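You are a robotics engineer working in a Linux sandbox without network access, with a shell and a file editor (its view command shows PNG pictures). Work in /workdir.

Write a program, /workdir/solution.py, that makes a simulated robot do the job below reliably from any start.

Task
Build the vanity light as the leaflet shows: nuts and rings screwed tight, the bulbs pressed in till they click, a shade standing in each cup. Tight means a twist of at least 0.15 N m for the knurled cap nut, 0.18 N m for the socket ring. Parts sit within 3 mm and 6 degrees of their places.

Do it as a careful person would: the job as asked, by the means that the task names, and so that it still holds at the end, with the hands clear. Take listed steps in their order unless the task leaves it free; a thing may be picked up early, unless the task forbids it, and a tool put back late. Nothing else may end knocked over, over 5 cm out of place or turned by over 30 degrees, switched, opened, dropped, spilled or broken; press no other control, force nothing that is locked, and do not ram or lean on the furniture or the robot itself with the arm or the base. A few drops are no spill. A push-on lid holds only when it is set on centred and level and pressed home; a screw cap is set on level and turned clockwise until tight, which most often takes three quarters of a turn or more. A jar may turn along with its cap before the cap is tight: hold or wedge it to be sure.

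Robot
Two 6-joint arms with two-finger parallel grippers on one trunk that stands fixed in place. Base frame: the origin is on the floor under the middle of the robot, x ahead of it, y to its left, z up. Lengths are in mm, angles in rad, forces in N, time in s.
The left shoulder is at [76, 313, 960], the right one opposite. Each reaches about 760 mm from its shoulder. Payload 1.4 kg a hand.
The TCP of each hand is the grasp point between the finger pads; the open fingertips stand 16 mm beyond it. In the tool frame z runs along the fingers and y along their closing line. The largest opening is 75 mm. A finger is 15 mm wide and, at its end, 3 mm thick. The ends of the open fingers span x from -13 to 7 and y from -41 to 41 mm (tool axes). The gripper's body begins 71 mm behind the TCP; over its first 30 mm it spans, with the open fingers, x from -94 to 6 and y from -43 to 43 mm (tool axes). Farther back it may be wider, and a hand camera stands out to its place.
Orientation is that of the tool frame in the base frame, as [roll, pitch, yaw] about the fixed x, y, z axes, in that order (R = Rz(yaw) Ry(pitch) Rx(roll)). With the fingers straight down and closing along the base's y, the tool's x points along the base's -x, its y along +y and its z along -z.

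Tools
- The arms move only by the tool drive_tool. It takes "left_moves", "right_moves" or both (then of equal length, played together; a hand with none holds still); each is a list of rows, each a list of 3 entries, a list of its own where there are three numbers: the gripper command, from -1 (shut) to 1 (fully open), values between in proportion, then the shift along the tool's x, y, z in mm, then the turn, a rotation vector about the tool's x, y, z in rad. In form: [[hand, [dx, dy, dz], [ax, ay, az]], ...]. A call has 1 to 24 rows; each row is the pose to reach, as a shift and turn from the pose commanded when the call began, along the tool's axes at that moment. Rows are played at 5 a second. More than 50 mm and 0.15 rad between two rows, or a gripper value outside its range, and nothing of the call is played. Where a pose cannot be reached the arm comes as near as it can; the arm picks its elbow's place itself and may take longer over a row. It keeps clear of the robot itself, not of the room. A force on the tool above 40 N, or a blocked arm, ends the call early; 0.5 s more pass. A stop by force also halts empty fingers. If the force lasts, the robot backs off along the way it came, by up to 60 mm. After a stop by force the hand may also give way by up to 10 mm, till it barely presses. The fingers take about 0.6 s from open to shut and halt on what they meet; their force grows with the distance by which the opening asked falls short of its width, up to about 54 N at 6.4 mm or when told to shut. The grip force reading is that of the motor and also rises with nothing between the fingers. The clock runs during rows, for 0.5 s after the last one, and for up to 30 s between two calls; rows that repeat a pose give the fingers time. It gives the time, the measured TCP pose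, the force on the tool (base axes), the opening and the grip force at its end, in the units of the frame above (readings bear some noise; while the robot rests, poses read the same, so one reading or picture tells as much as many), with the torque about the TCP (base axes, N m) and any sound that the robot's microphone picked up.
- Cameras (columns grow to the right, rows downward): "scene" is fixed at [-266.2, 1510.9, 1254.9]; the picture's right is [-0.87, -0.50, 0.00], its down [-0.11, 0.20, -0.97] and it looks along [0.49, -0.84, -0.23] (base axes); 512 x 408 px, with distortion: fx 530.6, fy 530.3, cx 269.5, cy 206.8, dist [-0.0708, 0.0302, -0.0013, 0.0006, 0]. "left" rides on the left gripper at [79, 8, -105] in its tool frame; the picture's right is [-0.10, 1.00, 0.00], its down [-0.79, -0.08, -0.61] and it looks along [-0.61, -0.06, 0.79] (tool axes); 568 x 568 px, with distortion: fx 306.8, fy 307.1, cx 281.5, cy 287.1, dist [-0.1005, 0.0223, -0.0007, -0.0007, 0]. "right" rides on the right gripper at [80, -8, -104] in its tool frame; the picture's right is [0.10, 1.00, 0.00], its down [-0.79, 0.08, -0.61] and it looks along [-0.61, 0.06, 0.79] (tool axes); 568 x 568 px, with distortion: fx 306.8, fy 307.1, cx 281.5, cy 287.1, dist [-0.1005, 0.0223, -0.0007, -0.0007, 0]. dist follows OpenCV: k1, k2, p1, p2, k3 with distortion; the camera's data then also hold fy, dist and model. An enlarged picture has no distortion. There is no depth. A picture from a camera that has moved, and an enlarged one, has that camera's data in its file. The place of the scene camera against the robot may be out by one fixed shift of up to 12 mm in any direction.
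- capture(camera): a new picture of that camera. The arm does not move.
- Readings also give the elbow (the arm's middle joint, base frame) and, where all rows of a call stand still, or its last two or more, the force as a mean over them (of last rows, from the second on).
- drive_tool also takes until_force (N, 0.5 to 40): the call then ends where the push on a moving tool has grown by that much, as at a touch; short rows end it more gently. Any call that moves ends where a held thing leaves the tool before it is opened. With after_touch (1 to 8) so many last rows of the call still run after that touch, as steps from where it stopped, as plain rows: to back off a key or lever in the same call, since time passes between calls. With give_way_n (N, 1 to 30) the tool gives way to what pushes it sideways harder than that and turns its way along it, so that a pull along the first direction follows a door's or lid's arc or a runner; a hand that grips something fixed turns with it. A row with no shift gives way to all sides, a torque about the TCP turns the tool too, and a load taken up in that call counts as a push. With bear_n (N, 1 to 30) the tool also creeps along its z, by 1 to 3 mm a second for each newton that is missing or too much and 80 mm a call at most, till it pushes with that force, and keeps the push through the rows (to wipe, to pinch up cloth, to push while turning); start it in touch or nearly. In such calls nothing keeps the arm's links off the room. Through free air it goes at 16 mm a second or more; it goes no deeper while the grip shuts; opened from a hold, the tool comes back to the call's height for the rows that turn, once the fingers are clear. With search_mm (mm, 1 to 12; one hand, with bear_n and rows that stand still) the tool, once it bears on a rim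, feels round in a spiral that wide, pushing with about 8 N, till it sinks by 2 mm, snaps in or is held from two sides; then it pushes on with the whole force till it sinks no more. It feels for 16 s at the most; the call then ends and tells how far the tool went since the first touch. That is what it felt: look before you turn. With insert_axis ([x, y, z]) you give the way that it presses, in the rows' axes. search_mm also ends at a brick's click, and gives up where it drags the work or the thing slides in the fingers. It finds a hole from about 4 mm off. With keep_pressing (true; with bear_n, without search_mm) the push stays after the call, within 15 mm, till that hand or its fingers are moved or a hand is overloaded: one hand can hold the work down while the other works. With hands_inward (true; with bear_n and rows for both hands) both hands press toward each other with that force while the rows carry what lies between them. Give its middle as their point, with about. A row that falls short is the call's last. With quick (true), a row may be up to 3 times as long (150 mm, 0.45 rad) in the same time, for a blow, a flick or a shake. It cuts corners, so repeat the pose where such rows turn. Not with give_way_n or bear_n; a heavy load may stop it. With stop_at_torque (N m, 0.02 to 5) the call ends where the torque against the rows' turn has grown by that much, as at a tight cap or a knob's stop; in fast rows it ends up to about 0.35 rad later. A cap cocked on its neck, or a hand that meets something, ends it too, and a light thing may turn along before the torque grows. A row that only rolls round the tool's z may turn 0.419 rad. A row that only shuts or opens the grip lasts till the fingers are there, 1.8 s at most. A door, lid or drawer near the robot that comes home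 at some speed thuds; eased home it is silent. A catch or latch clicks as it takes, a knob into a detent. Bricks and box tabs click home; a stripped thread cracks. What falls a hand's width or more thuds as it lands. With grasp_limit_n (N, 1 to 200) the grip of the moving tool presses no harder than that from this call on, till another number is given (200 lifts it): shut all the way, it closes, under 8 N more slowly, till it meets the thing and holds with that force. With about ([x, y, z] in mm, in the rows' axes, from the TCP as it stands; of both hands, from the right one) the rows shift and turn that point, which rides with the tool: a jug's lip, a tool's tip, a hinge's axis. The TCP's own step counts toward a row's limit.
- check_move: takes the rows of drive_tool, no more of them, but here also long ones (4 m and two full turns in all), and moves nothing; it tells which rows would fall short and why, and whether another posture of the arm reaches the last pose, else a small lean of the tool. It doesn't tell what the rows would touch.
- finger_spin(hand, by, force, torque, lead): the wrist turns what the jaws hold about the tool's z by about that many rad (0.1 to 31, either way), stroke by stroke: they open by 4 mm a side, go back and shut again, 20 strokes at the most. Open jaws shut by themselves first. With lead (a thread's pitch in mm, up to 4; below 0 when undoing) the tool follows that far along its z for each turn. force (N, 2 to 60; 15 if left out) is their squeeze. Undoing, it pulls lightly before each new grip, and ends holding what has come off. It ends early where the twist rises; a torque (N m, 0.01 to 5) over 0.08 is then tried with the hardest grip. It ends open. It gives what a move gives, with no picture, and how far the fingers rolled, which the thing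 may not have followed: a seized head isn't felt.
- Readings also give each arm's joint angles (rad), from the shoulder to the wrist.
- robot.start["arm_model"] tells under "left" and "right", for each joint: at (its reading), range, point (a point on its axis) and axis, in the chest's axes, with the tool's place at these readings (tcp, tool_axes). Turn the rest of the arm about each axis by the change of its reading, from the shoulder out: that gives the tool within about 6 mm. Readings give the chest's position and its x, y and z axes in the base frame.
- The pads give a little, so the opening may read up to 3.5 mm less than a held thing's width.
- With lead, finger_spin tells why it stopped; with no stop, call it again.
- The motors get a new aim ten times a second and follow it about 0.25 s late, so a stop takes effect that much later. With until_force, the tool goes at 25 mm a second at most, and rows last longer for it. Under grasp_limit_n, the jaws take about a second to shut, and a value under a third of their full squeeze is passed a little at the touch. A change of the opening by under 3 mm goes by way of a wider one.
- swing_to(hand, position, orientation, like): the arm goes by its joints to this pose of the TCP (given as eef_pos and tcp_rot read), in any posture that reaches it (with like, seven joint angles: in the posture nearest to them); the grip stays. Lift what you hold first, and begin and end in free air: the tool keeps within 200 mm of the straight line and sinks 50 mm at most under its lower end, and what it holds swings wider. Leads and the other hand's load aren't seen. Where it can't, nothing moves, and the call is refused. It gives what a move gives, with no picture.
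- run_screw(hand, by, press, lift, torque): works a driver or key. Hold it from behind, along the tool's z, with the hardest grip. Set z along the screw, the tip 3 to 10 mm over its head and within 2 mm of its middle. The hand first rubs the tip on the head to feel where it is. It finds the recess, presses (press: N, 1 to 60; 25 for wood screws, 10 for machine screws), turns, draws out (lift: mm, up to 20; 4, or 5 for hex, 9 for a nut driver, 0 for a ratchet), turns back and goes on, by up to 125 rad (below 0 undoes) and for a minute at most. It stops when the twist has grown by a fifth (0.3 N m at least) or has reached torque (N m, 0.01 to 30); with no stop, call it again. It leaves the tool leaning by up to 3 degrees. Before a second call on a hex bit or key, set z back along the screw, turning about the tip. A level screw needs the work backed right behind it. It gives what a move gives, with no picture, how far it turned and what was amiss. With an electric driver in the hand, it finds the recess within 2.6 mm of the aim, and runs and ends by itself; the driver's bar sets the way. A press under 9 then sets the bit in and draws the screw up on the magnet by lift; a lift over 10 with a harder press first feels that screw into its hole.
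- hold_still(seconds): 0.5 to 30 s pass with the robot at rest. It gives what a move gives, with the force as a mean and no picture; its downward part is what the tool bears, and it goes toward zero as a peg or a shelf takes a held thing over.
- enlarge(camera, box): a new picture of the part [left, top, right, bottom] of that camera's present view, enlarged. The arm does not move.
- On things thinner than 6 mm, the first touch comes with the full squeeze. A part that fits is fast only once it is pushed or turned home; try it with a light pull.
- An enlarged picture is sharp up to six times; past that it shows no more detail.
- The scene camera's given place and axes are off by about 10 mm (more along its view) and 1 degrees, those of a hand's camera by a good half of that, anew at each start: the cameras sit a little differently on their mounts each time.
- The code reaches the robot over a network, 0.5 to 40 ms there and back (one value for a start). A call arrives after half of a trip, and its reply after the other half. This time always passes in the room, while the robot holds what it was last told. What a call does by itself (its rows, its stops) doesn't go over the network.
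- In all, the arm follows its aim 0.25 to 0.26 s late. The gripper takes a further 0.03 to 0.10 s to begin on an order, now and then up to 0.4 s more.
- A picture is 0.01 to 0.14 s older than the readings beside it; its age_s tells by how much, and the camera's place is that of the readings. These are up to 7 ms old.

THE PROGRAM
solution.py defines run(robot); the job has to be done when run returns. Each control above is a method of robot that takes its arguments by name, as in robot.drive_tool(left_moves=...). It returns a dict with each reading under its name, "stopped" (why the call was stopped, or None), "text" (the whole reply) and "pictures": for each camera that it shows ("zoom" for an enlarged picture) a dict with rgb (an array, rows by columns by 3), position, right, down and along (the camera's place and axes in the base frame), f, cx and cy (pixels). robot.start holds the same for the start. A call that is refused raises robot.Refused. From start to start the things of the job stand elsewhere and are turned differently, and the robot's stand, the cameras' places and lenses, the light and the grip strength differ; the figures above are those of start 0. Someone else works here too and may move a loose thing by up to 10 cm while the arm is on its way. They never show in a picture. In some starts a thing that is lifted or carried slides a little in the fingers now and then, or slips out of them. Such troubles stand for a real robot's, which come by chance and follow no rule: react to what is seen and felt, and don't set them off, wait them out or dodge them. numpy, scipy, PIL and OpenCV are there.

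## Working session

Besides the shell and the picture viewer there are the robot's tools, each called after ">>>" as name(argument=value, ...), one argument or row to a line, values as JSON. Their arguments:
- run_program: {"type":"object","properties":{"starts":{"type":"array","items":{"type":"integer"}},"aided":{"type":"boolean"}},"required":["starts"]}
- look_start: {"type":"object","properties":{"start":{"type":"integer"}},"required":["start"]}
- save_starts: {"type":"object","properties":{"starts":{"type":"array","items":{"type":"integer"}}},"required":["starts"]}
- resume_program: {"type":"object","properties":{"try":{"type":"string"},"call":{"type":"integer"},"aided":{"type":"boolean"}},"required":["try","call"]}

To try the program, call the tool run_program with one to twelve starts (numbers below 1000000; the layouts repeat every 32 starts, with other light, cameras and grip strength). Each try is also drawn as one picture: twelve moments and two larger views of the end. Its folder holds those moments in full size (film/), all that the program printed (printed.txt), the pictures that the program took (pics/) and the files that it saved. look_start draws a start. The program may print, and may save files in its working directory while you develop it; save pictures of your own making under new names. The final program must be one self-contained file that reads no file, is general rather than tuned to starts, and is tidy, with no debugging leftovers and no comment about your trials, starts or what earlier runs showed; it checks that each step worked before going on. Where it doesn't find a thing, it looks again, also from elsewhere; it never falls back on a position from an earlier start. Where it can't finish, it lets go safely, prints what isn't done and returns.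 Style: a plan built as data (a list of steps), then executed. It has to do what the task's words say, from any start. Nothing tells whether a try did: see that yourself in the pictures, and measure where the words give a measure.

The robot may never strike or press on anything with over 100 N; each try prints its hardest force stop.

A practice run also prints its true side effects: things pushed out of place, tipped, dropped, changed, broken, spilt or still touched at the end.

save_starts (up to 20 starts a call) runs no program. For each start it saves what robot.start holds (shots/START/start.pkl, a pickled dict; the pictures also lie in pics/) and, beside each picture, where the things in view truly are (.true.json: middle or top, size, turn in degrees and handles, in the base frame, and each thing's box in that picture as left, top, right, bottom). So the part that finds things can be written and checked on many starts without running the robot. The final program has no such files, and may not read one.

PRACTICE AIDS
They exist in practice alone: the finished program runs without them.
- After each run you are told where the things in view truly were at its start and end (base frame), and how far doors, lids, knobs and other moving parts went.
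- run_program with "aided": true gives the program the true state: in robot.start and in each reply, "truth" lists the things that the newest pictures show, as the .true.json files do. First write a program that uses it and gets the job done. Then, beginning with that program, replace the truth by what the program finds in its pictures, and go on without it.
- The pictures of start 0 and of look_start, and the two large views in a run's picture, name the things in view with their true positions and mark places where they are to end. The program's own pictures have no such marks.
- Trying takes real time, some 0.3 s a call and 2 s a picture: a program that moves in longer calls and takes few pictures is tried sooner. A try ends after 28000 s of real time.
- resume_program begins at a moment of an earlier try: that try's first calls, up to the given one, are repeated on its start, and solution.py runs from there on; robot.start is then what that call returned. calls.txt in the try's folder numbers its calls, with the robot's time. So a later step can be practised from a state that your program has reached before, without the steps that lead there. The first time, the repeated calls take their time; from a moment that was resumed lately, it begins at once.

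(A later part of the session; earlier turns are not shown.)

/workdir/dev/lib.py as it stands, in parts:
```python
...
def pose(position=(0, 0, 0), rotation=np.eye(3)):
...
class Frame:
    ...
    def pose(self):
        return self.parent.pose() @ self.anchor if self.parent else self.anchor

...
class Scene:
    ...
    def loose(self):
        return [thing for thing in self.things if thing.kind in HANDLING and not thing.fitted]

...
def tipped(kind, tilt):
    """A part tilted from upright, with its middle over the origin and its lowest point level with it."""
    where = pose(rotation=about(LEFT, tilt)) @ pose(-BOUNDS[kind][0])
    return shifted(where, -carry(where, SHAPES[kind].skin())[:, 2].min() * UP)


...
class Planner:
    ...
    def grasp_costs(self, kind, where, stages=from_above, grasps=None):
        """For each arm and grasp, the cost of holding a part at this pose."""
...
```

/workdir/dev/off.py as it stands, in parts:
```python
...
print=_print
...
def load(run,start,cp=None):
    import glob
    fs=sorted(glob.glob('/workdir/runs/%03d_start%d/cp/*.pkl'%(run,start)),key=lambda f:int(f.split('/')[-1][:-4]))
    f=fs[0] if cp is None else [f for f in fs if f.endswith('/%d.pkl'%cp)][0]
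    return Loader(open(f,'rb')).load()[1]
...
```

```bash
cd /workdir/dev; cat src/h_planning.py; cat harness.py xfull.py x13.py build.py
```

```text
# --------------------------------------------------------------------------
# Planning: how to hold a part, from where to look, and which way to go
# --------------------------------------------------------------------------

Handling = namedtuple('Handling', 'width heights squeeze')
Fit = namedtuple('Fit', 'clear mouth rest seat slant short beyond astray')
Screwing = namedtuple('Screwing', 'height apart shut')
Choice = namedtuple('Choice', 'cost arm grasp')

# The width between the pads, how high over the part's foot the fingertips may end, and the grip force.
HANDLING = {
    'bar': Handling(56.0, (2.5,), 50),
    'nut': Handling(22.8, (3.0,), 35),
    'sleeve': Handling(29.8, (3.5,), 35),
    'cup': Handling(56.9, (3.0,), 35),
    'ring': Handling(32.3, (8.0, 15.5), 35),
    'bulb': Handling(15.3, (22.0, 29.0, 35.0), 28),
    'shade': Handling(49.1, (48.0, 62.0), 20),
}
# The height of a part's foot on the base: clear of all, where it meets its mouth, where it comes to rest, and at the end.
# Then its slant at the mouth, how far short of it it is set down (past it, if it goes in and not over), how far beyond
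# it is dragged, and how far aside it would have to be to sink beside its mouth.
FITS = {
    'bar': Fit(SOCKET_TOP, SOCKET_TOP, 29.8, 29.8, 0.1, 3.5, 11, 20),
    'nut': Fit(STUD_TOP, STUD_TOP, 45.0, 38.7, 0.18, 3.5, 11, 8),
    'sleeve': Fit(SOCKET_TOP, SOCKET_TOP, 38.7, 38.7, 0.14, 3.5, 11, 14),
    'cup': Fit(SOCKET_TOP, SOCKET_TOP, 58.5, 58.5, 0.14, 3.5, 9, 14),
    'ring': Fit(SOCKET_TOP, SOCKET_TOP, 67.0, 62.6, 0.14, 3.5, 11, 14),
    'bulb': Fit(SOCKET_TOP, SOCKET_TOP, 81.0, 81.0, 0.16, -3.0, 8, 7),
    'shade': Fit(135.0, 74.4, 62.3, 62.3, 0.06, -1.5, 8, 7),
}
# The fingertips' height over the seat, the opening between strokes, and one at which the pads slip before a thread can strip.
SCREWING = {'nut': Screwing(5.0, 32.8, 18.8), 'ring': Screwing(16.5, 47.0, 29.3)}
STROKE_STEP = 0.08
HEADINGS = np.arange(36) * np.pi / 18
LEAST_GAP, HOVER = 1.5, 40.0
DETOUR = 12.0  # what it costs to set a part down and take it anew


def width_of(kind, grasp=np.eye(4)):
    """How wide a part is between the pads: across its axis, or from end to end."""
    return 2 * BOUNDS[kind][0][2] if abs(grasp[2, 1]) > 0.9 else HANDLING[kind].width


def opening_for(kind, grasp=np.eye(4)):
    return min(width_of(kind, grasp) + (10 if abs(grasp[2, 1]) > 0.9 else 16), FULL_OPENING)


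def fingertip_drop(tilt):
    """How far the fingertips reach below the pinch."""
    corners = np.array([(FINGER_FRONT, 0, FINGER[0, 0]), (FINGER[0, 1], 0, FINGER[0, 0])]) - PINCH
    return -(tool_axes(0, tilt)[..., 2, :] @ corners.T).min(-1)


def grasps_of(kind):
    """Tool poses in a part's axes, a row for each way to hold it and a column for each heading, and their costs."""
    if kind == 'bar':
        along, tilt, lean = grid(np.arange(-60, 61, 20), np.arange(0, 0.7, 0.2), np.arange(-4, 5) * 0.13)
        height = HANDLING[kind].heights[0] + fingertip_drop(tilt) - 30 * np.abs(np.tan(lean))
        grasps = pose(np.c_[along, 0 * along, height], tool_axes(0, tilt, lean)) @ pose(-PINCH)
        return pose(rotation=about(UP, HEADINGS[::18])) @ grasps[:, None], np.c_[(along / 30) ** 2 + tilt + 12 * np.abs(lean)]
    tilt, tip, back = grid(np.arange(-14, 15) * 0.15, HANDLING[kind].heights, (0, 5) if kind == 'bulb' else (0,))
    height = tip + fingertip_drop(tilt)
    grasps = pose(np.outer(height, UP), tool_axes(0, tilt)) @ pose(-PINCH - np.outer(back, UP))
    costs = np.c_[(tilt - 0.3) ** 2 + 0.02 * (tip - tip.min()) + back]
    if kind == 'bulb':  # the turn of its tongue shows best from a corner
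        costs = costs + 1.5 * np.cos(2 * HEADINGS) ** 4
    return pose(rotation=about(UP, HEADINGS)) @ grasps[:, None], costs


def end_grasps(kind):
    """Tool poses that hold a lying part by its ends."""
    side, tilt, back = grid([-1, 1], HEADINGS, np.array([0, 1, 2]) * (4 if kind in TWO_WAY else 2.5))
    return pose(BOUNDS[kind][0], about(AHEAD, side * np.pi / 2) @ about(LEFT, tilt)) @ pose(-PINCH - np.outer(back, UP))


GRASPS = {kind: grasps_of(kind) for kind in HANDLING}


def raised(tool, height):
    """A tool moved up by this much, but square to its closing line."""
    across = tool[..., :3, 1]
    return shifted(tool, height * unit(UP - across * across[..., 2:]))


def from_above(tools):
    return [raised(tools, height) for height in (0, HOVER / 2, HOVER)]


def strain(arm, joints):
    """How awkward a posture is; endless beyond the joints' limits."""
    low, high = arm.limits()
    room = np.minimum(joints - low, high - joints)
    cost = (np.exp(-room / [0.1, 0.1, 0.25, 0.1, 0.15, 0.1]) * [2, 2, 4, 2, 2, 2]).sum(-1)
    return np.where(room.min(-1) > 0, cost + 0.3 * joints[..., 4] ** 2 + 0.1 * joints[..., 5] ** 2, np.inf)


def spins_of(kind):
    """The turns about its own axis that leave a part looking the same."""
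    return pose(rotation=about(UP, HEADINGS[::18 if kind in ('bar', 'bulb') else 1]))


def load_of(arm):
    """Points of what an arm carries, in its tool's axes."""
    return carry(arm.held.anchor, arm.held.shape.skin()[::2]) if arm.held else None


class Planner:
    def __init__(self, scene):
        self.scene = scene

    def costs(self, arm, stages, opening, ample=4.0):
        """The cost of each of some tool poses that are given stage by stage; a gap that is not ample is dear."""
        joints = arm.solve(np.array(stages))
        mishaps = np.exp(-(length(joints[..., None, :] - arm.mishaps) / 0.35) ** 2).sum(-1)
        costs = (strain(arm, joints) + np.minimum(1.2 * mishaps ** 2, 6)).max(0)
        gaps = np.full(costs.shape, FAR_ENOUGH)
        for stage in joints:
            left = np.isfinite(costs) & (gaps > LEAST_GAP)
            if left.any():
                gaps[left] = np.minimum(gaps[left], self.scene.clearance(arm, stage[left], opening, company=False))
        return np.where(gaps > LEAST_GAP, costs + 0.5 * np.maximum(6 - gaps, 0) + 6 * np.maximum(ample - gaps, 0), np.inf)

    def grasp_costs(self, kind, where, stages=from_above, grasps=None):
        """For each arm and grasp, the cost of holding a part at this pose."""
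        grasps = GRASPS[kind][0] if grasps is None else grasps
        tools, sample = where @ grasps, grasps.reshape(-1, 4, 4)[0]
        slope = 1 if kind == 'bar' else 0.5 if abs(sample[2, 1]) > 0.9 else 0.2
        level = (np.abs(tools[..., 2, 1]) < slope) & (tools[..., 2, 2] < -0.3)
        shut_tips = carry(tools, FINGER[0, 0] * UP + np.outer([-0.5, 0.5], LEFT) * width_of(kind, sample))
        level &= self.scene.gap_at(shut_tips, [self.scene.table]).min(-1) > LEAST_GAP
        costs = np.full((2,) + level.shape, np.inf)
        for i, arm in enumerate(self.scene.arms):
            costs[i, level] = self.costs(arm, stages(tools[level]), opening_for(kind, sample)) if level.any() else np.inf
        return costs

    def placement(self, kind, x):
        """The lowest pose at which a part has to be held for its place, and the tool's stages on the way there."""
        fit = FITS[kind]
        lowest = fit.rest + (14 if kind == 'bar' else 0)
        slant = pose(PINCH, about(-LEFT, 0 if kind == 'bar' else fit.slant)) @ pose(-PINCH)

        def stages(tools):
            rises = np.linspace(0, fit.clear + 12 - lowest, 4)
            return [shifted(tools, rise * UP) for rise in rises] + [shifted(tools, (fit.mouth - lowest) * UP) @ slant]
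        return self.scene.base.pose() @ pose((x, 0, lowest)), stages

    def match(self, kind, picking, placing):
        """The best arm and grasp for both ends of a carry."""
        grasps, costs = GRASPS[kind]
        shifts = range(0, grasps.shape[1], grasps.shape[1] // len(spins_of(kind)))
        totals = costs + picking + 1.5 * np.min([np.roll(placing, shift, -1) for shift in shifts], 0)
        side, row, column = np.unravel_index(totals.argmin(), totals.shape)
        return Choice(totals.min(), self.scene.arms[side], grasps[row, column])

    def choose(self, kind, places):
        """The part for the first of these places, so that the others are served well too, and how to take it."""
        parts = [part for part in self.scene.loose() if part.kind == kind]
        if not parts:
            raise Trouble(f'no {kind} is in sight')
        picking = {part: self.grasp_costs(kind, part.pose()) for part in parts}
        placing = [self.grasp_costs(kind, *self.placement(kind, x)) for x in places[:len(parts)]]
        direct = {part: [self.match(kind, picking[part], costs) for costs in placing] for part in parts}
        part = min(permutations(parts, len(placing)), key=lambda order: sum(
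            min(direct[part][i].cost, DETOUR if np.isfinite(picking[part]).any() else 9 * DETOUR / (i + 1))
            for i, part in enumerate(order)))[0]
        best = direct[part][0]
        if best.cost > DETOUR:
            best = min(best, self.detour(part, placing[0]), key=lambda option: option.cost)
        return part, best

    def endwise(self, part):
        """The best way to take a lying part by its ends."""
        grasps = end_grasps(part.kind)
        tools = part.pose() @ grasps
        costs = self.grasp_costs(part.kind, part.pose(), grasps=grasps) + 3 * tools[:, 2, 2] + 0.3 * carry(tools, PINCH[None])[:, 0, 2] - 0.3 * part.middle()[2]
        side, best = np.unravel_index(costs.argmin(), costs.shape)
        return Choice(costs.min() if part.kind not in ('bar', 'shade') else np.inf, self.scene.arms[side], grasps[best])

    def detour(self, part, placing):
        """The best way to take a part to a free spot from which it can go on."""
        picking, best = self.grasp_costs(part.kind, part.pose()), Choice(np.inf, None, None)
        for _, there, onward in self.stopovers(part, part.pose(), placing) if np.isfinite(picking).any() else ():
            first = self.match(part.kind, picking, there)
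            best = min(best, first._replace(cost=first.cost + onward + DETOUR / 2), key=lambda option: option.cost)
        return best

    def hemmed_in(self, needed):
        """The loose parts that will be in the way or out of reach when the lamp has grown up to their turn."""
        anchors, found = {part: part.anchor for part in self.scene.loose()}, []
        for kind in dict.fromkeys(kind for kind, _ in needed):
            seats = dict(zip((part for part in anchors if part.kind == kind), (x for key, x in needed if key == kind)))
            for part, x in seats.items():
                part.anchor = pose((x, 0, FITS[kind].seat))
            for part in seats if kind != 'bar' else ():
                seat, part.anchor = part.anchor, anchors[part]
                under_bar = (np.abs(carry(part.anchor, part.shape.skin())[:, :2]) < [168, 31]).all(1).any()
                if under_bar or self.grasp_costs(kind, part.pose()).min() > DETOUR:
                    found.append(part)
                part.anchor = seat
        for part, anchor in anchors.items():
            part.anchor = anchor
        return found

    def spots(self, kind):
        """A few free places on the table; the bar's jut out over the edge."""
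        if kind == 'bar':
            ahead, aside, yaws = grid([14, 40, 70], np.arange(-100, 101, 25), [np.pi / 2])
        else:
            ahead, aside, yaws = grid(np.arange(45, 220, 25), np.arange(-300, 301, 25), [0])
        places = self.scene.table.pose() @ pose(np.c_[ahead, aside, 0 * ahead], about(UP, yaws))
        room = self.scene.room_at(carry(places, SHAPES[kind].skin()[::4])).min(1)
        merit = np.minimum(room, 60) - 0.15 * length(places[:, :2, 3] - [400, 0]) - 0.5 * ahead * (kind == 'bar')
        room[places[:, 0, 3] < 265] = 0
        chosen = []
        for i in np.argsort(-merit):
            if room[i] > 8 and len(chosen) < 8 and all(length(places[i, :3, 3] - other[:3, 3]) > 45 for other in chosen):
                chosen.append(places[i])
        return chosen

    def stopovers(self, part, was, placing):
        """Ways to leave a part on the table, each with the grasp costs there and the cost of the carry onward.

        A part that was not upright may also be laid on its side.
        """
        kind, rests = part.kind, pose(rotation=about(UP, HEADINGS[:18:6] if part.kind == 'bulb' else [0]))
        if was[2, 2] < 0.95:
            lying = tipped(kind, np.pi / 2) @ pose(rotation=about(UP, np.arctan2(was[2, 1], -was[2, 0])))
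            rests = [*rests, *pose(rotation=about(UP, HEADINGS[::3])) @ lying]
        self.scene.things.remove(part)
        spots = [place @ rest for place in self.spots(kind) for rest in rests]
        options = [(spot, self.grasp_costs(kind, spot)) for spot in spots
                   if self.scene.room_at(carry(spot, part.shape.skin()[::4])).min() > 6]
        self.scene.things.append(part)
        return [(spot, there, min(self.match(kind, there, placing).cost, DETOUR * (5 - spot[2, 2]))) for spot, there in options]

    def best_spin(self, arm, where, stages=from_above):
        """The cost and the best turn about its axis for bringing the carried part to a pose."""
        spins, grasp = spins_of(arm.held.kind), inverse(arm.held.anchor)
        costs = self.costs(arm, stages(where @ spins @ grasp), opening_for(arm.held.kind, grasp), 2.0)
        return costs.min(), spins[costs.argmin()]

    def stroke(self, kind, x):
        """The arm and the tool poses on the base, in clockwise order, of a long clear stroke round a threaded part."""
        tilts, headings = np.arange(-0.15, 1.25, 0.1)[:, None], np.pi / 2 - np.arange(-30, 31) * STROKE_STEP
        heights = FITS[kind].seat + SCREWING[kind].height + fingertip_drop(tilts)
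        tools = pose(x * AHEAD + heights[..., None] * UP, tool_axes(headings, tilts)) @ pose(-PINCH)
        options = []
        for arm in self.scene.arms:
            costs = self.costs(arm, [self.scene.base.pose() @ tools], SCREWING[kind].apart, 2.5)
            reach = self.costs(arm, from_above(self.scene.base.pose() @ tools[:, ::2]), SCREWING[kind].apart, 2.5)
            for count in range(2, 13):
                worst = np.lib.stride_tricks.sliding_window_view(costs, 2 * count + 1, 1).max(2)[:, ::2]
                totals = 25 / count + 0.5 * worst + 0.2 * reach[:, :worst.shape[1]]
                row, first = np.unravel_index(totals.argmin(), totals.shape)
                options.append((totals.min(), arm, tools[row, 2 * first:2 * (first + count) + 1]))
        cost, arm, tools = min(options, key=lambda option: option[0])
        if not np.isfinite(cost):
            raise Trouble(f'there is no room to turn the {kind}')
        return arm, tools

    def viewpoint(self, arm, target, heading, slant, distance, lowest):
        """Joints from which the camera looks at a point about as asked, or None."""
        swing, dip, stretch = grid(np.linspace(-0.6, 0.6, 9), np.linspace(-0.3, 0.45, 6), np.linspace(-0.2, 0.4, 5))
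        axes = tool_axes(heading + swing, slant + dip - 0.21)
        eyes = target - (distance * (1 + stretch))[:, None] * tool_axes(heading + swing, slant + dip)[..., 2]
        tools = pose(eyes - axes @ arm.camera.anchor[:3, 3], axes)
        joints = arm.solve(tools)
        costs = swing ** 2 + 2 * dip ** 2 + 4 * stretch ** 2 + 0.05 * strain(arm, joints)
        order = [i for i in np.argsort(costs) if np.isfinite(costs[i]) and tools[i, 2, 3] > lowest and tools[i, 0, 3] > 290]
        for some in np.array_split(order, len(order) // 20 + 1) if order else ():
            good = self.scene.clearance(arm, joints[some], FULL_OPENING) > 25
            if good.any():
                return joints[some[good.argmax()]]
        return None

    @staticmethod
    def drawn_back(arm, joints, height, back):
        """The postures of an arm that rises to a height and then comes nearer to its mount."""
        tool = arm.pose(joints)
        tool = shifted(tool, max(height - tool[2, 3], 0) * UP)
        inward = unit((arm.mount.pose() - tool)[:3, 3] * [1, 1, 0])
        least_bend, (low, high) = min(joints[2] - STRAIGHT_ELBOW, arm.least_bend() + 0.24), arm.limits()
        postures = arm.solve(shifted(tool, np.outer([0, back], inward)), least_bend)
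        return list(np.clip(postures, np.minimum(low, joints), np.maximum(high, joints)))

    def way(self, arm, target):
        """The shortest clear path of a few simple ones, or None."""
        paths = [[arm.joints, target]]
        for height, back, forth in zip(*grid(TABLE_HEIGHT + np.array([0, 90, 130, 180, 240, 310]), *[(0, 70, 160)] * 2)):
            paths.append([arm.joints] + self.drawn_back(arm, arm.joints, height, back)
                         + self.drawn_back(arm, target, height, forth)[::-1] + [target])
        opening, load = max(arm.opening, 10), load_of(arm)
        ends = self.scene.clearance(arm, np.array([arm.joints, target]), opening, load)
        paths.sort(key=lambda path: row_sizes(np.array(path)).sum())
        for room, path in product((20, 10, 4), paths):
            samples = spaced(path, 14)
            gone = np.cumsum(row_sizes(np.vstack([arm.joints, samples])))
            needed = np.minimum(room, np.minimum(ends[0] + room / 200 * gone, ends[1] + room / 200 * (gone[-1] - gone)) - 4)
            if all((self.scene.clearance(arm, samples[first::3], opening, load) > needed[first::3]).all()
                   for first in range(min(3, len(samples)))):
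                return path[1:]
        return None
# ---------------- development harness ----------------
import pickle,io,os,time,traceback,json
np.set_printoptions(precision=2,suppress=True,linewidth=200,sign=' ')
DEV=dict(calls=0,t=0,pics=0,robot=None,overlays=True)
def say(*a):
    with open('log.txt','a') as f: print('%4d %6.1f'%(DEV['calls'],DEV['t']),*[('%.2f'%x if isinstance(x,float) else '' if isinstance(x,Thing) else x) for x in a],file=f)
def tw(v): return np.r_[v[:3],np.degrees(v[3:])]
class Proxy:
    def __init__(s,r): s.start=r.start;s.Refused=r.Refused
    def __reduce__(s): return (get_proxy,())
    def __getattr__(s,name):
        def call(**k):
            try: r=getattr(DEV['robot'],name)(**k)
            except s.Refused as e: say('REFUSED',name,str(e)[:300]);raise
            finally: DEV['calls']+=1
            DEV['t']=r.get('t',DEV['t']);DEV['last']=r
            if r.get('truth'): DEV['truth']=r['truth']
            extra=[l for l in r.get('text','').split('\n') if l and not l.startswith(('t:','left_','right_','chest','left joints','right joints')) and name not in('capture','enlarge')]
            if extra or r.get('stopped'): say('  TEXT',name,r.get('stopped'),' | '.join(extra)[:400])
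            return r
        return call
def get_proxy(): return DEV['proxy']
def overlay(s,view,things,cam=None):
    cam=view.arm.camera.pose();hands=s.hands(cam);im=view.rgb.copy()
    for t in things:
        o=view.outline(t.shape,inverse(cam)@t.pose(),s.blockers(cam,t.middle(),t.radius,t)+hands)
        for p in o.pixels: cv2.circle(im,tuple(np.int32(p*16)),16,(0,255,0) if t.kind!='base' else (0,120,255),-1,cv2.LINE_AA,4)
    return im
def wrap(cls,name,after=None,before=None):
    if not hasattr(cls,name): return
    f=getattr(cls,name);static=isinstance(cls.__dict__.get(name),staticmethod)
    def g(*a,**k):
        m=before(*a,**k) if before else None
        try: r=f(*a,**k)
        except Trouble as e:
            if not getattr(e,'told',0): say('TROUBLE in',name,e);e.told=1
            raise
        if after: after(r,m,*a,**k)
        return r
    setattr(cls,name,staticmethod(g) if static else g)
def _obs(r,m,s,view,things,*a,**k):
    say('  see',view.arm.side[0],'wide' if view.distortion.any() else 'zoom',' '.join('%s%.2f'%(t.kind[:3],q) for t,q in r.items()))
    if DEV['overlays']:
        os.makedirs('ov',exist_ok=True);cv2.imwrite('ov/%04d.jpg'%DEV['calls'],overlay(s,view,things)[...,::-1],[1,88])
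wrap(Scene,'observe',_obs)
def _fol(r,m,arm,path,*a,**k):
    T=arm.pose();W=arm.pose(np.array(path[-1]))
    say('  mv',arm.side[0],len(path),'at',T[:3,3].round(0),'asked',((path[-1]-m)*1e3).round(0),'err',((arm.joints-path[-1])*1e3).round(0),(T-W)[:3,3].round(1),'lag',((arm.aim-arm.joints)*1e3).round(0),'F',arm.reply[arm.side+'_contact_force'],'w',arm.opening)
wrap(Arm,"follow",_fol,lambda arm,*a,**k:arm.joints.copy())
wrap(Arm,'set_grip',lambda r,m,arm,*a,**k:say('  grip',arm.side[0],a,arm.opening,arm.reply[arm.side+'_finger_force']))
def brief(x):
    if isinstance(x,Arm): return x.side
    if isinstance(x,Thing): return '%s(%d,%d,%d)'%(x.kind,*x.pose()[:3,3])
    if isinstance(x,(int,float,str)): return str(x)[:12]
    if hasattr(x,'kind'): return x.kind
    return ''
for _n in ('take_stock','find_base','pick','set_down','enter','lower','let_go','withdraw','tighten','check_around','fetch','check_seat','press_home','make_room','move_aside','straighten','get_at','look_closely'):
    wrap(Worker,_n,None,lambda *a,_n=_n,**k:say(_n,' '.join(brief(x) for x in a[1:])))
wrap(Worker,'take_stock',lambda r,m,w:say('scene',[brief(t) for t in w.scene.things]))
_print=print
def print(*a,**k):
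    if not k: say('PRINT',*a)
    _print(*a,**k)
def truly(w,part=None):
    part=part or next((a.held for a in w.scene.arms if a.held),None)
    ts=[t for t in DEV.get('truth',[]) if part and t['name'].endswith(part.kind)]
    if not ts: return ''
    b=w.scene.base.pose()[:3,3];tb=np.array([np.round((b[0]-40)/50)*50+40,np.round((b[1]-20)/50)*50+20,740])
    t=min(ts,key=lambda t:length(np.subtract(t['centre'],part.middle())))
    return 'TRUE %s foot %d tilt %d yaw %d BEL %s'%((t['centre']-tb)[:2],t['foot_top_z'][0]-740,t['tilt'],t['yaw'],(part.middle()-b).round(1)[:2])+' %.1f'%(part.pose()[2,3]-b[2])
Worker.report=lambda s,*a:say('  >>',*[tw(x) if isinstance(x,np.ndarray) and x.shape==(6,) else x for x in a],truly(s) if a[0] in('entered','lowered','home') else truly(s,a[-1]) if isinstance(a[-1],Thing) else '')
Arm.report=lambda s,*a:say('    >',*a)
class Loader(pickle.Unpickler):
    def find_class(s,module,name):
        if module=='DEVMAIN': return globals()[name]
        return super().find_class(module,name)
import sys,types
_m=sys.modules['DEVMAIN']=types.ModuleType('DEVMAIN')
for _k,_v in list(globals().items()):
    if (isinstance(_v,type) and _v.__module__==Worker.__module__) or _k=='get_proxy': _v.__module__='DEVMAIN';setattr(_m,_k,_v)
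class Saver(pickle.Pickler):
    def persistent_id(s,o): return 'REFUSED' if o is getattr(DEV['robot'],'Refused',0) else next((k for k,v in SHAPES.items() if v is o),None) if isinstance(o,Shape) else None
Loader.persistent_load=lambda s,k:getattr(DEV['robot'],'Refused',KeyError) if k=='REFUSED' else SHAPES[k]
def checkpoint(w,tag,**extra):
    os.makedirs('cp',exist_ok=True);Saver(open('cp/%d.pkl'%DEV['calls'],'wb')).dump((DEV['calls'],w,extra));say('CHECKPOINT',tag,'cpu %.0f'%time.process_time())
def begin(robot,resume=None):
    DEV['robot']=robot;DEV['proxy']=Proxy(robot)
    if resume:
        DEV['calls'],w,extra=Loader(open(resume,'rb')).load();return w,extra
    return Worker(DEV['proxy'],list(dict.fromkeys((s.kind,s.place) for s in PLAN if s.kind))),{}
def guarded(f):
    def run(robot):
        try: f(robot)
        except Exception: say(traceback.format_exc());_print(traceback.format_exc()[-300:])
    return run
def steps(w,todo):
    for i in todo:
        say('STEP',i,describe(PLAN[i]));checkpoint(w,'step %d'%i,step=i)
        if not w.carry_out(PLAN[i]): return False
    checkpoint(w,'end');return True
def _spin0(s,view,b): return (b.pose(),inverse(view.arm.camera.pose())@b.pose())
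def _spin1(r,m,s,view,b):
    ts=[t for t in DEV.get('truth',[]) if t['name'].endswith('bulb')]
    yaw=lambda T:np.degrees(np.arctan2(T[1,0],T[0,0]))
    t=min(ts,key=lambda t:length(np.subtract(t['centre'],b.middle()))) if ts else None
    if t is None or length(np.subtract(t['centre'],b.middle()))>25: return say('  SPIN',yaw(m[0]),yaw(b.pose()))
    err=lambda T:(yaw(T)-t['yaw']+90)%180-90
    say('  SPIN','held' if view.arm.held else 'free','before %.0f after %.0f'%(err(m[0]),err(b.pose())))
    os.makedirs('spin',exist_ok=True)
    pickle.dump(dict(pic=dict(rgb=view.rgb,f=view.focal[0],cx=view.centre[0],cy=view.centre[1]),seen=m[1],err=err(m[0]),held=bool(view.arm.held),opening=view.arm.opening,hand=inverse(view.arm.pose())@view.arm.camera.pose()),open('spin/%d.pkl'%DEV['calls'],'wb'))
wrap(Scene,'find_spin',_spin1,_spin0)
def _ff(sv,kind):
    os.makedirs('sv',exist_ok=True);[x.view.fields.clear() for x in sv.snapshots];Saver(open('sv/%d.pkl'%DEV['calls'],'wb')).dump((sv.scene,[tuple(x) for x in sv.snapshots],kind));say('FALLEN?',kind if isinstance(kind,str) else ('suspect',kind.kind,'%.2f'%kind.quality,carry(kind.where,BOUNDS[kind.kind][0]).round(0),kind.where[:3,2]))
wrap(Survey,'suspects',None,_ff)
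wrap(Survey,'find_bar',lambda r,m,sv:say('BAR',[('%.2f'%f.quality,f.where[:3,3].round(0),f.where[:3,2]) for f in sorted(r,key=lambda f:-f.quality)[:1]]),lambda sv:_ff(sv,'bar') if DEV['calls']>45 else 0)
wrap(Survey,'find_near',lambda r,m,sv,s:[say('FOUND','%.2f'%f.quality,carry(f.where,BOUNDS[f.kind][0]).round(0),f.where[:3,2],sv.has_room(f.kind,f.where),len(sv.snapshots)) for f in sorted(r,key=lambda f:-f.quality)[:2]],_ff)
Arm.mishaps=np.zeros((0,6));Worker.troubles=(Trouble,)
ATTEMPTS=4
def peek(w,arm,tag):
    arm.close_up(arm.held.middle(),100);say('  PEEK',tag,truly(w))
wrap(Worker,'straighten',lambda r,m,w,arm:peek(w,arm,'after'))
_rep=Worker.report
def _r(s,*a):
    if a[0]=='tighten':
        arm=min(s.scene.arms,key=lambda x:abs(x.pose()[1,3]));arm.picture()
        ts=[t for t in DEV.get('truth',[]) if t['name'].endswith(('nut','ring'))]
        t=min(ts,key=lambda t:length(np.subtract(t['centre'],arm.pose()[:3,3]))) if ts else None
        if t and length(np.subtract(t['centre'],arm.pose()[:3,3]))<30: a=a+('yaw',t['yaw'],'hand',np.degrees(np.arctan2(arm.pose()[1,1],arm.pose()[0,1])))
    _rep(s,*a)
Worker.report=_r
@guarded
def run(robot):
    w,_=begin(robot)
    w.take_stock()
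    ok=steps(w,range(len(PLAN)))
    for arm in w.scene.arms: w.stand_clear(arm)
    print('END',ok,DEV['t'],'cpu %.0f'%time.process_time())
ATTEMPTS=4
DROP=dict(now=False)
_travel=Worker.travel
def travel(w,arm,joints):
    if arm.held and DROP['now'] and sys._getframe(1).f_code.co_name=='put_on':
        DROP['now']=False;w.park(arm.partner)
        pts=spaced([arm.joints]+w.planner.way(arm,joints),36);n=max(1,round(DROP['rng'].uniform(0.05,1.05)*len(pts)))
        arm.follow(pts[:n]);say('PRINT DROP',brief(arm.held),n,len(pts));arm.set_grip(arm.opening+14);arm.set_grip(0);arm.picture()
        DEV.pop('seen',0);raise Slip('dropped for a test')
    _travel(w,arm,joints)
Worker.travel=travel
def _lost(r,m,w,sv):
    say('TRUTH',[(t['name'].split()[-1],t['centre'],t['tilt']) for t in DEV.pop('seen',{}).values() if t['name'].endswith(('nut','sleeve','cup','ring','bulb','shade')) and (t['tilt']>8 or min(length(np.subtract(t['centre'],p.middle())) for p in w.scene.things)>6)])
def _seen(r,m,arm):
    for t in DEV.get('truth',[]) if not arm.held and arm.grip>74 else []: DEV.setdefault('seen',{})[t['name'],*np.round(np.array(t['centre'])/4)]=t
wrap(Worker,'find_parts',_lost);wrap(Arm,'picture',_seen)
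@guarded
def run(robot):
    w,_=begin(robot)
    DROP['rng']=rng=np.random.default_rng(int(os.getcwd().split('start')[-1]))
    w.take_stock();ok=True
    todo=[i for i,s in enumerate(PLAN) if not (s.action==Worker.screw_tight and s.kind=='nut')]
    drops=rng.choice([i for i in todo if PLAN[i].action==Worker.put_on and PLAN[i].kind!='bar'],5,replace=False)
    for i in todo:
        DROP['now']=i in drops
        if not steps(w,[i]): ok=False;break
    for arm in w.scene.arms: w.stand_clear(arm)
    print('END',ok,DEV['t'],'cpu %.0f'%time.process_time())
import sys,glob
src=''.join(open(f).read() for f in sorted(glob.glob('/workdir/dev/src/*.py')))
open('/workdir/dev/lib.py','w').write(src)
if len(sys.argv)>1:
    extra=''.join('\n\n'+open(f).read() for f in sys.argv[1:] if f!='-')
    open('/workdir/solution.py','w').write(src+extra)
```

```bash
cd /workdir/dev; cat src/b_shapes.py; grep -h "END" ../runs/032_start*/log.txt ../runs/034_start*/log.txt; cat off.py ed.py
```

```text
# --------------------------------------------------------------------------
# Shapes: solids for clearance and for what hides what, edges for the cameras
# --------------------------------------------------------------------------

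SKIN = 0.4  # an edge point is not hidden by the solid that it lies on
CIRCLE = about(UP, np.linspace(0, 2 * np.pi, 32, endpoint=False))[:, :2, 0]


class Tube:
    """An upright cylinder, hollow if it has a bore."""

    def __init__(self, radius, low, high, bore=-np.inf, at=(0, 0)):
        self.radius, self.low, self.high, self.bore, self.at = radius, low, high, bore, np.array(at)
        self.corners = np.array([(*spoke, z) for spoke in radius * CIRCLE[::2] + at for z in (low, high)])

    def distance(self, points):
        radial = length(points[..., :2] - self.at)
        side = np.maximum(radial - self.radius, self.bore - radial)
        end = np.maximum(points[..., 2] - self.high, self.low - points[..., 2])
        return np.hypot(np.maximum(side, 0), np.maximum(end, 0)) + np.minimum(np.maximum(side, end), 0)

    def hides(self, points, eye):
        sight = eye - points + 1e-9
        ends = (np.array([[self.low + SKIN], [self.high - SKIN]]) - points[:, 2]) / sight[:, 2]
        enter, leave = np.maximum(ends.min(0), 0), np.minimum(ends.max(0), 1)
        start, way = points[:, :2] - self.at, sight[:, :2]
        nearest = np.clip(-(start * way).sum(1) / (way * way).sum(1), enter, leave)
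        radial = length(start + np.array([enter, leave, nearest])[..., None] * way)
        return (enter < leave) & (radial[2] < self.radius - SKIN) & (radial.max(0) > self.bore + SKIN)


class Hull:
    """The convex solid around some corners."""

    def __init__(self, corners):
        planes = np.unique(ConvexHull(corners).equations.round(5) + 0.0, axis=0)
        self.normals, self.offsets, self.corners = planes[:, :3], planes[:, 3], np.array(corners)

    def distance(self, points):
        outside = points @ self.normals.T + self.offsets
        return length(np.maximum(outside, 0)) + np.minimum(outside.max(-1), 0)

    def hides(self, points, eye):
        closing = (eye - points) @ self.normals.T + 1e-9
        crossing = -(points @ self.normals.T + self.offsets + SKIN) / closing
        return np.where(closing < 0, crossing, 0).max(1).clip(0) < np.where(closing > 0, crossing, 1).min(1).clip(None, 1)


def corners_of(low, high):
    return np.stack(np.meshgrid(*zip(low, high), indexing='ij'), -1).reshape(8, 3).astype(float)


class Shape:
    """A body made of solids, with sample points on the edges that it shows."""

    def __init__(self):
        self.solids = []
        self.points = np.zeros((0, 3))
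        self.tangents = np.zeros((0, 3))
        self.walls = np.zeros((0, 4))  # points on the axes of round walls, and their radii
        self.domes = []

    def edge(self, points, tangents):
        self.points = np.vstack([self.points, points])
        self.tangents = np.vstack([self.tangents, np.broadcast_to(tangents, points.shape)])
        return self

    def line(self, start, end, count):
        way = np.subtract(end, start, dtype=float)
        return self.edge(start + np.outer((np.arange(count) + 0.5) / count, way), unit(way))

    def circle(self, radius, z, x=0, count=32):
        spokes = about(UP, (np.arange(count) + 0.5) * 2 * np.pi / count)
        return self.edge(spokes[..., 0] * radius + [x, 0, z], spokes[..., 1])

    def wall(self, radius, low, high, x=0, count=10):
        heights = low + (high - low) * (np.arange(count) + 0.5) / count
        self.walls = np.vstack([self.walls, [(x, 0, z, radius) for z in heights]])
        return self

    def dome(self, radius, low, rise):
        self.domes.append((low * UP, np.array([radius, radius, rise])))
        return self.solid(Tube(radius * 0.7, low - 1, low + rise * 0.72))

    def solid(self, solid):
        self.solids.append(solid)
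        return self

    def tube(self, radius, bore, height):
        self.circle(radius, height).circle(bore, height).circle(radius, 0).wall(radius, 0, height)
        return self.solid(Tube(radius, 0, height, bore))

    def box(self, half_x, half_y, low, high, counts):
        corners = corners_of((-half_x, -half_y, low), (half_x, half_y, high))
        for step, count in zip((4, 2, 1), counts):
            for i in range(8):
                if not i & step:
                    self.line(corners[i], corners[i + step], count)
        return self.solid(Hull(corners))

    def edges(self, eye):
        """Points and tangents of the edges and outlines, as seen from the eye."""
        centres, radius = self.walls[:, :3], self.walls[:, 3:]
        sight = eye - centres
        half_angle = np.arccos(np.minimum(radius[:, 0] / length(sight[:, :2]), 1))
        points, tangents = [self.points], [self.tangents]
        for side in (1, -1):
            angle = np.arctan2(sight[:, 1], sight[:, 0]) + side * half_angle
            points.append(centres + radius * np.c_[np.cos(angle), np.sin(angle), 0 * angle])
            tangents.append(0 * centres + UP)
        for centre, radii in self.domes:
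            sight = (eye - centre) / radii
            first = unit(np.cross(sight, UP))
            spokes = CIRCLE @ [first, unit(np.cross(sight, first))]
            rim = sight / (sight @ sight) + spokes * np.sqrt(max(1 - 1 / (sight @ sight), 0))
            points.append((centre + rim * radii)[rim[:, 2] > 0])
            tangents.append(unit(np.cross(sight, spokes) * radii)[rim[:, 2] > 0])
        return np.vstack(points), np.vstack(tangents)

    def skin(self):
        """Points all over the shape's outside."""
        return np.vstack([self.points] + [self.edges(1e4 * way)[0][len(self.points):] for way in (AHEAD, LEFT)])

    def bounds(self):
        """Middle and radius of a ball around the shape."""
        skin = self.skin()
        middle = (skin.min(0) + skin.max(0)) / 2
        return middle, length(np.vstack([skin] + [solid.corners for solid in self.solids]) - middle).max()

    def distance(self, points):
        return np.min([solid.distance(points) for solid in self.solids], 0)

    def hides(self, points, eye):
        return np.any([solid.hides(points, eye) for solid in self.solids], 0)


SOCKETS, STUDS = (-110.0, 0.0, 110.0), (-55.0, 55.0)
RACK_TOP, PAN_TOP, STUD_TOP, SOCKET_TOP = 12.8, 29.1, 49.5, 91.4
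BAR_THICKNESS, SLEEVE_HEIGHT, CUP_FLOOR, TONGUE = 8.8, 19.7, 3.8, 12.3


def base_shape():
    base = Shape().box(182, 34, 0, 11.4, (36, 10, 2)).box(159.7, 24.45, 11.4, PAN_TOP, (36, 8, 3))
    for x in SOCKETS:
        base.solid(Tube(10.45, PAN_TOP, SOCKET_TOP, at=(x, 0)))
        base.wall(10.4, PAN_TOP, 57, x, 8).wall(10.45, 81, SOCKET_TOP, x, 6)
        base.circle(10.45, SOCKET_TOP, x).circle(10.45, 81, x, 20)
        for side in (-1, 1):
            base.line((x - 6.2, side * 2.7, SOCKET_TOP), (x + 6.2, side * 2.7, SOCKET_TOP), 4)
            base.line((x + side * 6.2, -2.7, SOCKET_TOP), (x + side * 6.2, 2.7, SOCKET_TOP), 2)
    for x in STUDS:
        base.solid(Tube(2.85, PAN_TOP, STUD_TOP, at=(x, 0))).wall(2.85, PAN_TOP, STUD_TOP, x, 8)
    return base


def bar_shape():
    bar = Shape().box(165, 28, 0, BAR_THICKNESS, (36, 10, 2))
    for x in SOCKETS:
        bar.circle(11.2, BAR_THICKNESS, x)
    for x in STUDS:
        bar.circle(3.8, BAR_THICKNESS, x, 10)
    return bar


def bulb_shape():
    bulb = Shape().box(6.35, 2.3, 0.15, TONGUE, (6, 3, 7)).solid(Tube(7.8, TONGUE, 45.9))
    bulb.circle(7.93, TONGUE, count=20).circle(7.7, 21, count=20).wall(7.93, TONGUE, 21, count=4)
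    return bulb.wall(7.64, 21, 45.9).dome(7.64, 45.9, 7.4)


def table_shape():
    """The table top; its origin is the middle of the near edge."""
    table = Shape().solid(Hull(corners_of((0, -340, -45), (900, 340, 0))))
    return table.line((0, -330, 0), (0, 330, 0), 120).line((0, 340, 0), (500, 340, 0), 30).line(
        (0, -340, 0), (500, -340, 0), 30)


def leaflet_shape(side):
    """One half of the leaflet on its stand; its origin is the lower corner."""
    profile = [(0, 0), (150, 280), (450, 280), (450, 0)]
    half = Shape().solid(Hull([(x, y, z) for x, z in profile for y in (0, -side * 240)]))
    return half.line((0, 0, 0), (107, 0, 200), 40).line((0, 0, 1), (0, -side * 80, 1), 24)


def fingers_shape():
    """The outline of the open fingers as their own camera sees it, in tool axes."""
    fingers = Shape()
    corners = np.array([(-36.2, 0, -26), (-16, 0, 4.6), (-5.5, 0, 16), (7, 0, 16), (7, 2.3, 16), (7, 7.1, -10.6), (7, 13.3, -26)])
    for side in (-1, 1):
        outline = (corners + 37.5 * LEFT) * [1, side, 1]
        for start, end, count in zip(outline, outline[1:], (14, 6, 4, 1, 16, 8)):
            fingers.line(start, end, count)
    return fingers.solid(Tube(1, -80, -79))


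SHAPES = {
    'fingers': fingers_shape(),
    'base': base_shape(),
    'table': table_shape(),
    'left leaflet': leaflet_shape(1),
    'right leaflet': leaflet_shape(-1),
    'rack': Shape().box(78, 14.9, 0, RACK_TOP, (24, 8, 3)),
    'bar': bar_shape(),
    'nut': Shape().circle(9.9, 0).circle(11.15, 1.5).wall(11.3, 1.5, 14.1).solid(Tube(11.3, 1.5, 14.1)).dome(10.7, 14.1, 5.2),
    'sleeve': Shape().tube(14.9, 11.26, SLEEVE_HEIGHT),
    'cup': Shape().tube(28.45, 26.3, 15.85).circle(11.3, CUP_FLOOR).solid(Tube(28, 0, CUP_FLOOR, 11.3)),
    'ring': Shape().tube(16.15, 10.83, 25.6),
    'bulb': bulb_shape(),
    'shade': Shape().tube(24.54, 20.8, 84.6),
}
FOOT_RADIUS = {'nut': 11.4, 'sleeve': 14.9, 'cup': 28.5, 'ring': 16.2, 'bulb': 7.9, 'shade': 24.6}
TWO_WAY = ('sleeve', 'ring', 'shade')  # these look the same upside down
BOUNDS = {kind: shape.bounds() for kind, shape in SHAPES.items()}

# A finger in tool axes, level by level: z, x of its back edge, thickness.
FINGER = np.array([(16, -5, 3), (11, -10, 3.6), (5, -15, 4.8), (-2, -22, 6.6), (-10, -29, 9), (-19, -37, 12),
                   (-29, -45, 16), (-40, -59, 21), (-52, -88, 25), (-64, -95, 25)], float)
FINGER_FRONT = 7.0
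PINCH = np.array([-1.0, 0.0, 8.0])  # where the axis of a held part crosses the pads
FULL_OPENING = 75.0


def hand_balls():
    """Balls that fill a hand: x, y, z, radius, and the side of the finger they move with."""
    balls = []
    for z, back, thickness in FINGER:
        along = np.linspace(back, FINGER_FRONT, int((FINGER_FRONT - back) / 14) + 3)
        for side in (-1, 1):
            balls += [(x, side * thickness, z, 0, side) for x in along]
            balls += [(x, 0, z, 0, side) for x in (back, FINGER_FRONT)]
    balls += [(x, y, -83, 15, 0) for x in np.linspace(-82, -6, 5) for y in np.linspace(-31, 31, 4)]
    balls += [(-44, 0, z, 35, 0) for z in (-110, -140, -170)]
    balls += [(x, 0, -112, 7, 0) for x in (0, 15, 30, 45, 60)]
    return np.array(balls + [(81, 0, -108, 20, 0)], float)


HAND_BALLS = hand_balls()
SPARE_ROOM = np.clip(-HAND_BALLS[:, 2] / 25, 0, 3)  # the hand is known best at its fingertips


def hand_shape(opening):
    """The solids of a hand that can block a camera's view."""
    hand = Shape().solid(Hull(corners_of((-97, -46, -100), (9, 46, -62)))).solid(Tube(36, -240, -90, at=(-44, 0)))
    for side in (-1, 1):
        hand.solid(Hull([(x, side * (opening / 2 + y), z + 1.5) for z, back, thickness in FINGER[[0, 7, 9]]
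                         for x in (back - 2, FINGER_FRONT + 2) for y in (0.5, thickness + 2)]))
    return hand


# Balls along the forearm and wrist: their shares of the six joints' points, and the radius.
LINK_BALLS = np.array([(0, 0, 1 - share, share, 0, 0, 42) for share in np.linspace(0, 1, 6)]
                      + [(0, 0, 0, 0.5, 0.5, 0, 45), (0, 0, 0, 0, 1, 0, 45)])
BULKY_HAND = np.array([(-44, 0, -135, 55), (-75, 0, -65, 80), (-20, 0, -60, 75), (-5, 0, -5, 60), (75, 0, -105, 40)])
1044 2200.5 PRINT END True 2200.50 cpu 371
 410  914.2 PRINT END False 914.20 cpu 211
1144 2754.8 PRINT END True 2754.80 cpu 452
 223  409.4 PRINT END False 409.40 cpu 68
 926 2033.8 PRINT END True 2033.80 cpu 115
 898 1931.0 PRINT END True 1931.00 cpu 221
 957 2171.2 PRINT END True 2171.20 cpu 350
1092 2002.0 PRINT END False 2002.00 cpu 249
1161 2558.9 PRINT END True 2558.90 cpu 662
1003 2027.5 PRINT END False 2027.50 cpu 1224
 395  930.2 PRINT END False 930.20 cpu 431
1037 2118.8 PRINT END False 2118.80 cpu 450
1005 2019.8 PRINT END False 2019.80 cpu 519
 944 1855.6 PRINT END False 1855.60 cpu 1137
 279  585.4 PRINT END False 585.40 cpu 179
 418  911.5 PRINT END False 911.50 cpu 323
import sys;sys.path.insert(0,'/workdir')
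import importlib.util,os
src=open('/workdir/dev/lib.py').read()+open('/workdir/dev/harness.py').read()
exec(compile(src,'libh','exec'))
print=_print
DEV['proxy']=None
def load(run,start,cp=None):
    import glob
    fs=sorted(glob.glob('/workdir/runs/%03d_start%d/cp/*.pkl'%(run,start)),key=lambda f:int(f.split('/')[-1][:-4]))
    f=fs[0] if cp is None else [f for f in fs if f.endswith('/%d.pkl'%cp)][0]
    return Loader(open(f,'rb')).load()[1]
def loadsv(run,start,n,slack=0.8):
    scene,snaps,what=Loader(open('/workdir/runs/%03d_start%d/sv/%d.pkl'%(run,start,n),'rb')).load()
    sv=Survey(scene,slack);sv.snapshots=[Snapshot(*x) for x in snaps];return sv,what
def shots(sv,find=None,size=330):
    ims=[]
    for view,fb,hands in sv.snapshots:
        im=view.rgb.copy();cam=sv.scene.base.pose()@fb
        if find is not None:
            o=view.outline(SHAPES[find.kind],inverse(cam)@find.where,hands+sv.scene.blockers(cam,find.where[:3,3],40))
            for p in o.pixels: cv2.circle(im,tuple(np.int32(p*16)),20,(0,255,0),-1,cv2.LINE_AA,4)
        ims.append(cv2.resize(im,(size,size),interpolation=cv2.INTER_AREA))
    return ims
def sheet(ims,cols=3):
    ims=ims+[0*ims[0]]*(-len(ims)%cols)
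    cv2.imwrite('/workdir/view/m.png',np.vstack([np.hstack(ims[i:i+cols]) for i in range(0,len(ims),cols)])[...,::-1])
def sub(f,a,b):
    f=f if '/' in f else __import__('glob').glob(f'/workdir/dev/src/{f}_*.py')[0]
    s=open(f).read();assert s.count(a)==1,(f,a,s.count(a));open(f,'w').write(s.replace(a,b))
def between(f,a,b,new):
    f=f if '/' in f else __import__('glob').glob(f'/workdir/dev/src/{f}_*.py')[0]
    s=open(f).read();assert s.count(a)==1,(f,a,s.count(a));i=s.index(a);j=s.index(b,i+len(a)) if b else len(s);open(f,'w').write(s[:i]+new+s[j:])
```

```bash
cd /workdir/dev; python3 build.py; cat r5.py; grep -n "BAR\|FALLEN? bar" ../runs/036_start*/log.txt | cut -c1-220; cat > p15.py <<'E'
import sys;sys.path.insert(0,'/workdir/dev')
from off import *
w=load(36,71)
print(w.scene.base.pose()[:3,3],w.scene.table.pose()[:3,3])
for t in w.scene.loose(): w.scene.things.remove(t)
arm=w.scene.arms[1]
for kind in ('nut','ring','bulb'):
  for nm,rest in (('up',np.eye(4)),('lying',tipped(kind,1.57))):
    out=[]
    for d in range(640,800,15):
        where=pose((60+d*np.cos(0.07),-300-d*np.sin(0.07),740))@rest
        w.scene.things=[t for t in w.scene.things if 'leaflet' not in t.kind]
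        out.append('%d:%.0f'%(d,w.planner.grasp_costs(kind,where).min()))
    print(kind,nm,*out)
E
cd tmp; python3 ../p15.py
```

```text
exec(open('/workdir/dev/off.py').read())
for run,start,n in ((34,44,40),(34,39,40),(34,15,40),(34,39,227),(34,44,175),(34,41,777),(34,43,374)):
    sv,k=loadsv(run,start,n,0.3);s=sv.scene
    for view,fb,_ in sv.snapshots:
        t=carry(inverse(fb),np.c_[tuple(grid(range(-320,321,20),range(-270,0,20),[0]))]);t=t[view.contains(t)];view.light=np.median(view.colours(t)[:,0])
    bars=[t for t in s.things if t.kind=='bar']
    for b in bars: s.things.remove(b)
    t=time.time();fs=sorted(sv.find_bar(),key=lambda f:-f.quality)
    print(start,n,'%.0fs'%(time.time()-t),[b.pose()[:3,3].round() for b in bars],[int(x[0].light) for x in sv.snapshots[:6]],*['\n   %.2f %s %s %s'%(f.quality,f.where[:3,3].round(1),f.where[:3,2],sv.has_room(f.kind,f.where)) for f in fs[:2]+fs[-1:]])
../runs/036_start64/log.txt:43:  40   60.1 BAR [('0.77', array([ 376.,   43.,  740.]), array([ 0.01, -0.  ,  1.  ]))]
../runs/036_start64/log.txt:135: 114  196.9 FALLEN? bar
../runs/036_start64/log.txt:136: 114  196.9 BAR [('0.45', array([ 588.,   16.,  758.]), array([ 0.09,  0.03,  1.  ]))]
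../runs/036_start64/log.txt:177: 152  262.5 FALLEN? bar
../runs/036_start64/log.txt:178: 152  262.5 BAR [('0.33', array([ 650.,    3.,  763.]), array([-0.58, -0.04,  0.81]))]
../runs/036_start64/log.txt:219: 192  343.1 FALLEN? bar
../runs/036_start64/log.txt:220: 192  343.1 BAR [('0.38', array([ 654.,    2.,  758.]), array([-0.59,  0.02,  0.81]))]
../runs/036_start64/log.txt:268: 230  416.6 FALLEN? bar
../runs/036_start64/log.txt:269: 230  416.6 BAR [('0.48', array([ 586.,   16.,  761.]), array([ 0.1, -0. ,  1. ]))]
../runs/036_start66/log.txt:43:  40   61.8 BAR [('0.73', array([314., -76., 740.]), array([-0.06,  0.  ,  1.  ]))]
../runs/036_start66/log.txt:142: 131  220.6 FALLEN? bar
../runs/036_start66/log.txt:143: 131  220.6 BAR [('0.73', array([448., -79., 759.]), array([-0.07,  0.07,  0.99]))]
../runs/036_start68/log.txt:43:  40   61.8 BAR [('0.73', array([330., -79., 740.]), array([ 0.02,  0.  ,  1.  ]))]
../runs/036_start68/log.txt:126: 111  191.2 FALLEN? bar
../runs/036_start68/log.txt:127: 111  191.2 BAR [('0.72', array([438., -88., 763.]), array([-0.02,  0.03,  1.  ]))]
../runs/036_start69/log.txt:43:  40   63.3 BAR [('0.73', array([321., -30., 739.]), array([-0.02, -0.  ,  1.  ]))]
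../runs/036_start69/log.txt:144: 129  228.3 FALLEN? bar
../runs/036_start69/log.txt:145: 129  228.3 BAR [('0.68', array([444., -70., 753.]), array([-0.01,  0.  ,  1.  ]))]
../runs/036_start71/log.txt:43:  40   61.0 BAR [('0.69', array([355., -95., 739.]), array([ 0.03,  0.  ,  1.  ]))]
../runs/036_start71/log.txt:149: 124  214.5 FALLEN? bar
../runs/036_start71/log.txt:150: 124  214.5 BAR [('0.69', array([ 377.,    1.,  739.]), array([ 0.,  0.,  1.]))]
../runs/036_start73/log.txt:43:  40   58.5 BAR [('0.72', array([363., -22., 739.]), array([-0.,  0.,  1.]))]
../runs/036_start73/log.txt:110:  92  163.2 FALLEN? bar
../runs/036_start73/log.txt:111:  92  163.2 BAR [('0.70', array([347., -60., 739.]), array([-0.05, -0.  ,  1.  ]))]
../runs/036_start73/log.txt:233: 207  344.3 FALLEN? bar
../runs/036_start73/log.txt:234: 207  344.3 BAR [('0.76', array([434., -50., 760.]), array([-0.03,  0.02,  1.  ]))]
../runs/036_start76/log.txt:43:  40   63.7 BAR [('0.73', array([309., -39., 739.]), array([-0.05, -0.  ,  1.  ]))]
../runs/036_start76/log.txt:134: 121  207.5 FALLEN? bar
../runs/036_start76/log.txt:135: 121  207.5 BAR [('0.74', array([462., -16., 764.]), array([-0.04,  0.03,  1.  ]))]
../runs/036_start78/log.txt:43:  40   60.8 BAR [('0.78', array([422.,  -4., 740.]), array([ 0., -0.,  1.]))]
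../runs/036_start78/log.txt:112:  94  168.6 FALLEN? bar
../runs/036_start78/log.txt:113:  94  168.6 BAR [('0.72', array([ 375.,   35.,  740.]), array([ 0.03,  0.  ,  1.  ]))]
../runs/036_start78/log.txt:224: 206  346.5 FALLEN? bar
../runs/036_start78/log.txt:225: 206  346.5 BAR [('0.64', array([481., -68., 760.]), array([-0.12, -0.01,  0.99]))]
[582.7  -81.55 740.  ] [302.68 -81.21 739.36]
nut up 640:2 655:3 670:18 685:19 700:inf 715:inf 730:inf 745:inf 760:inf 775:inf 790:inf
nut lying 640:inf 655:inf 670:inf 685:inf 700:inf 715:inf 730:inf 745:inf 760:inf 775:inf 790:inf
ring up 640:0 655:1 670:1 685:3 700:inf 715:inf 730:inf 745:inf 760:inf 775:inf 790:inf
ring lying 640:inf 655:inf 670:inf 685:inf 700:inf 715:inf 730:inf 745:inf 760:inf 775:inf 790:inf
bulb up 640:0 655:0 670:0 685:1 700:1 715:2 730:inf 745:inf 760:inf 775:inf 790:inf
bulb lying 640:inf 655:inf 670:inf 685:inf 700:inf 715:inf 730:inf 745:inf 760:inf 775:inf 790:inf
```

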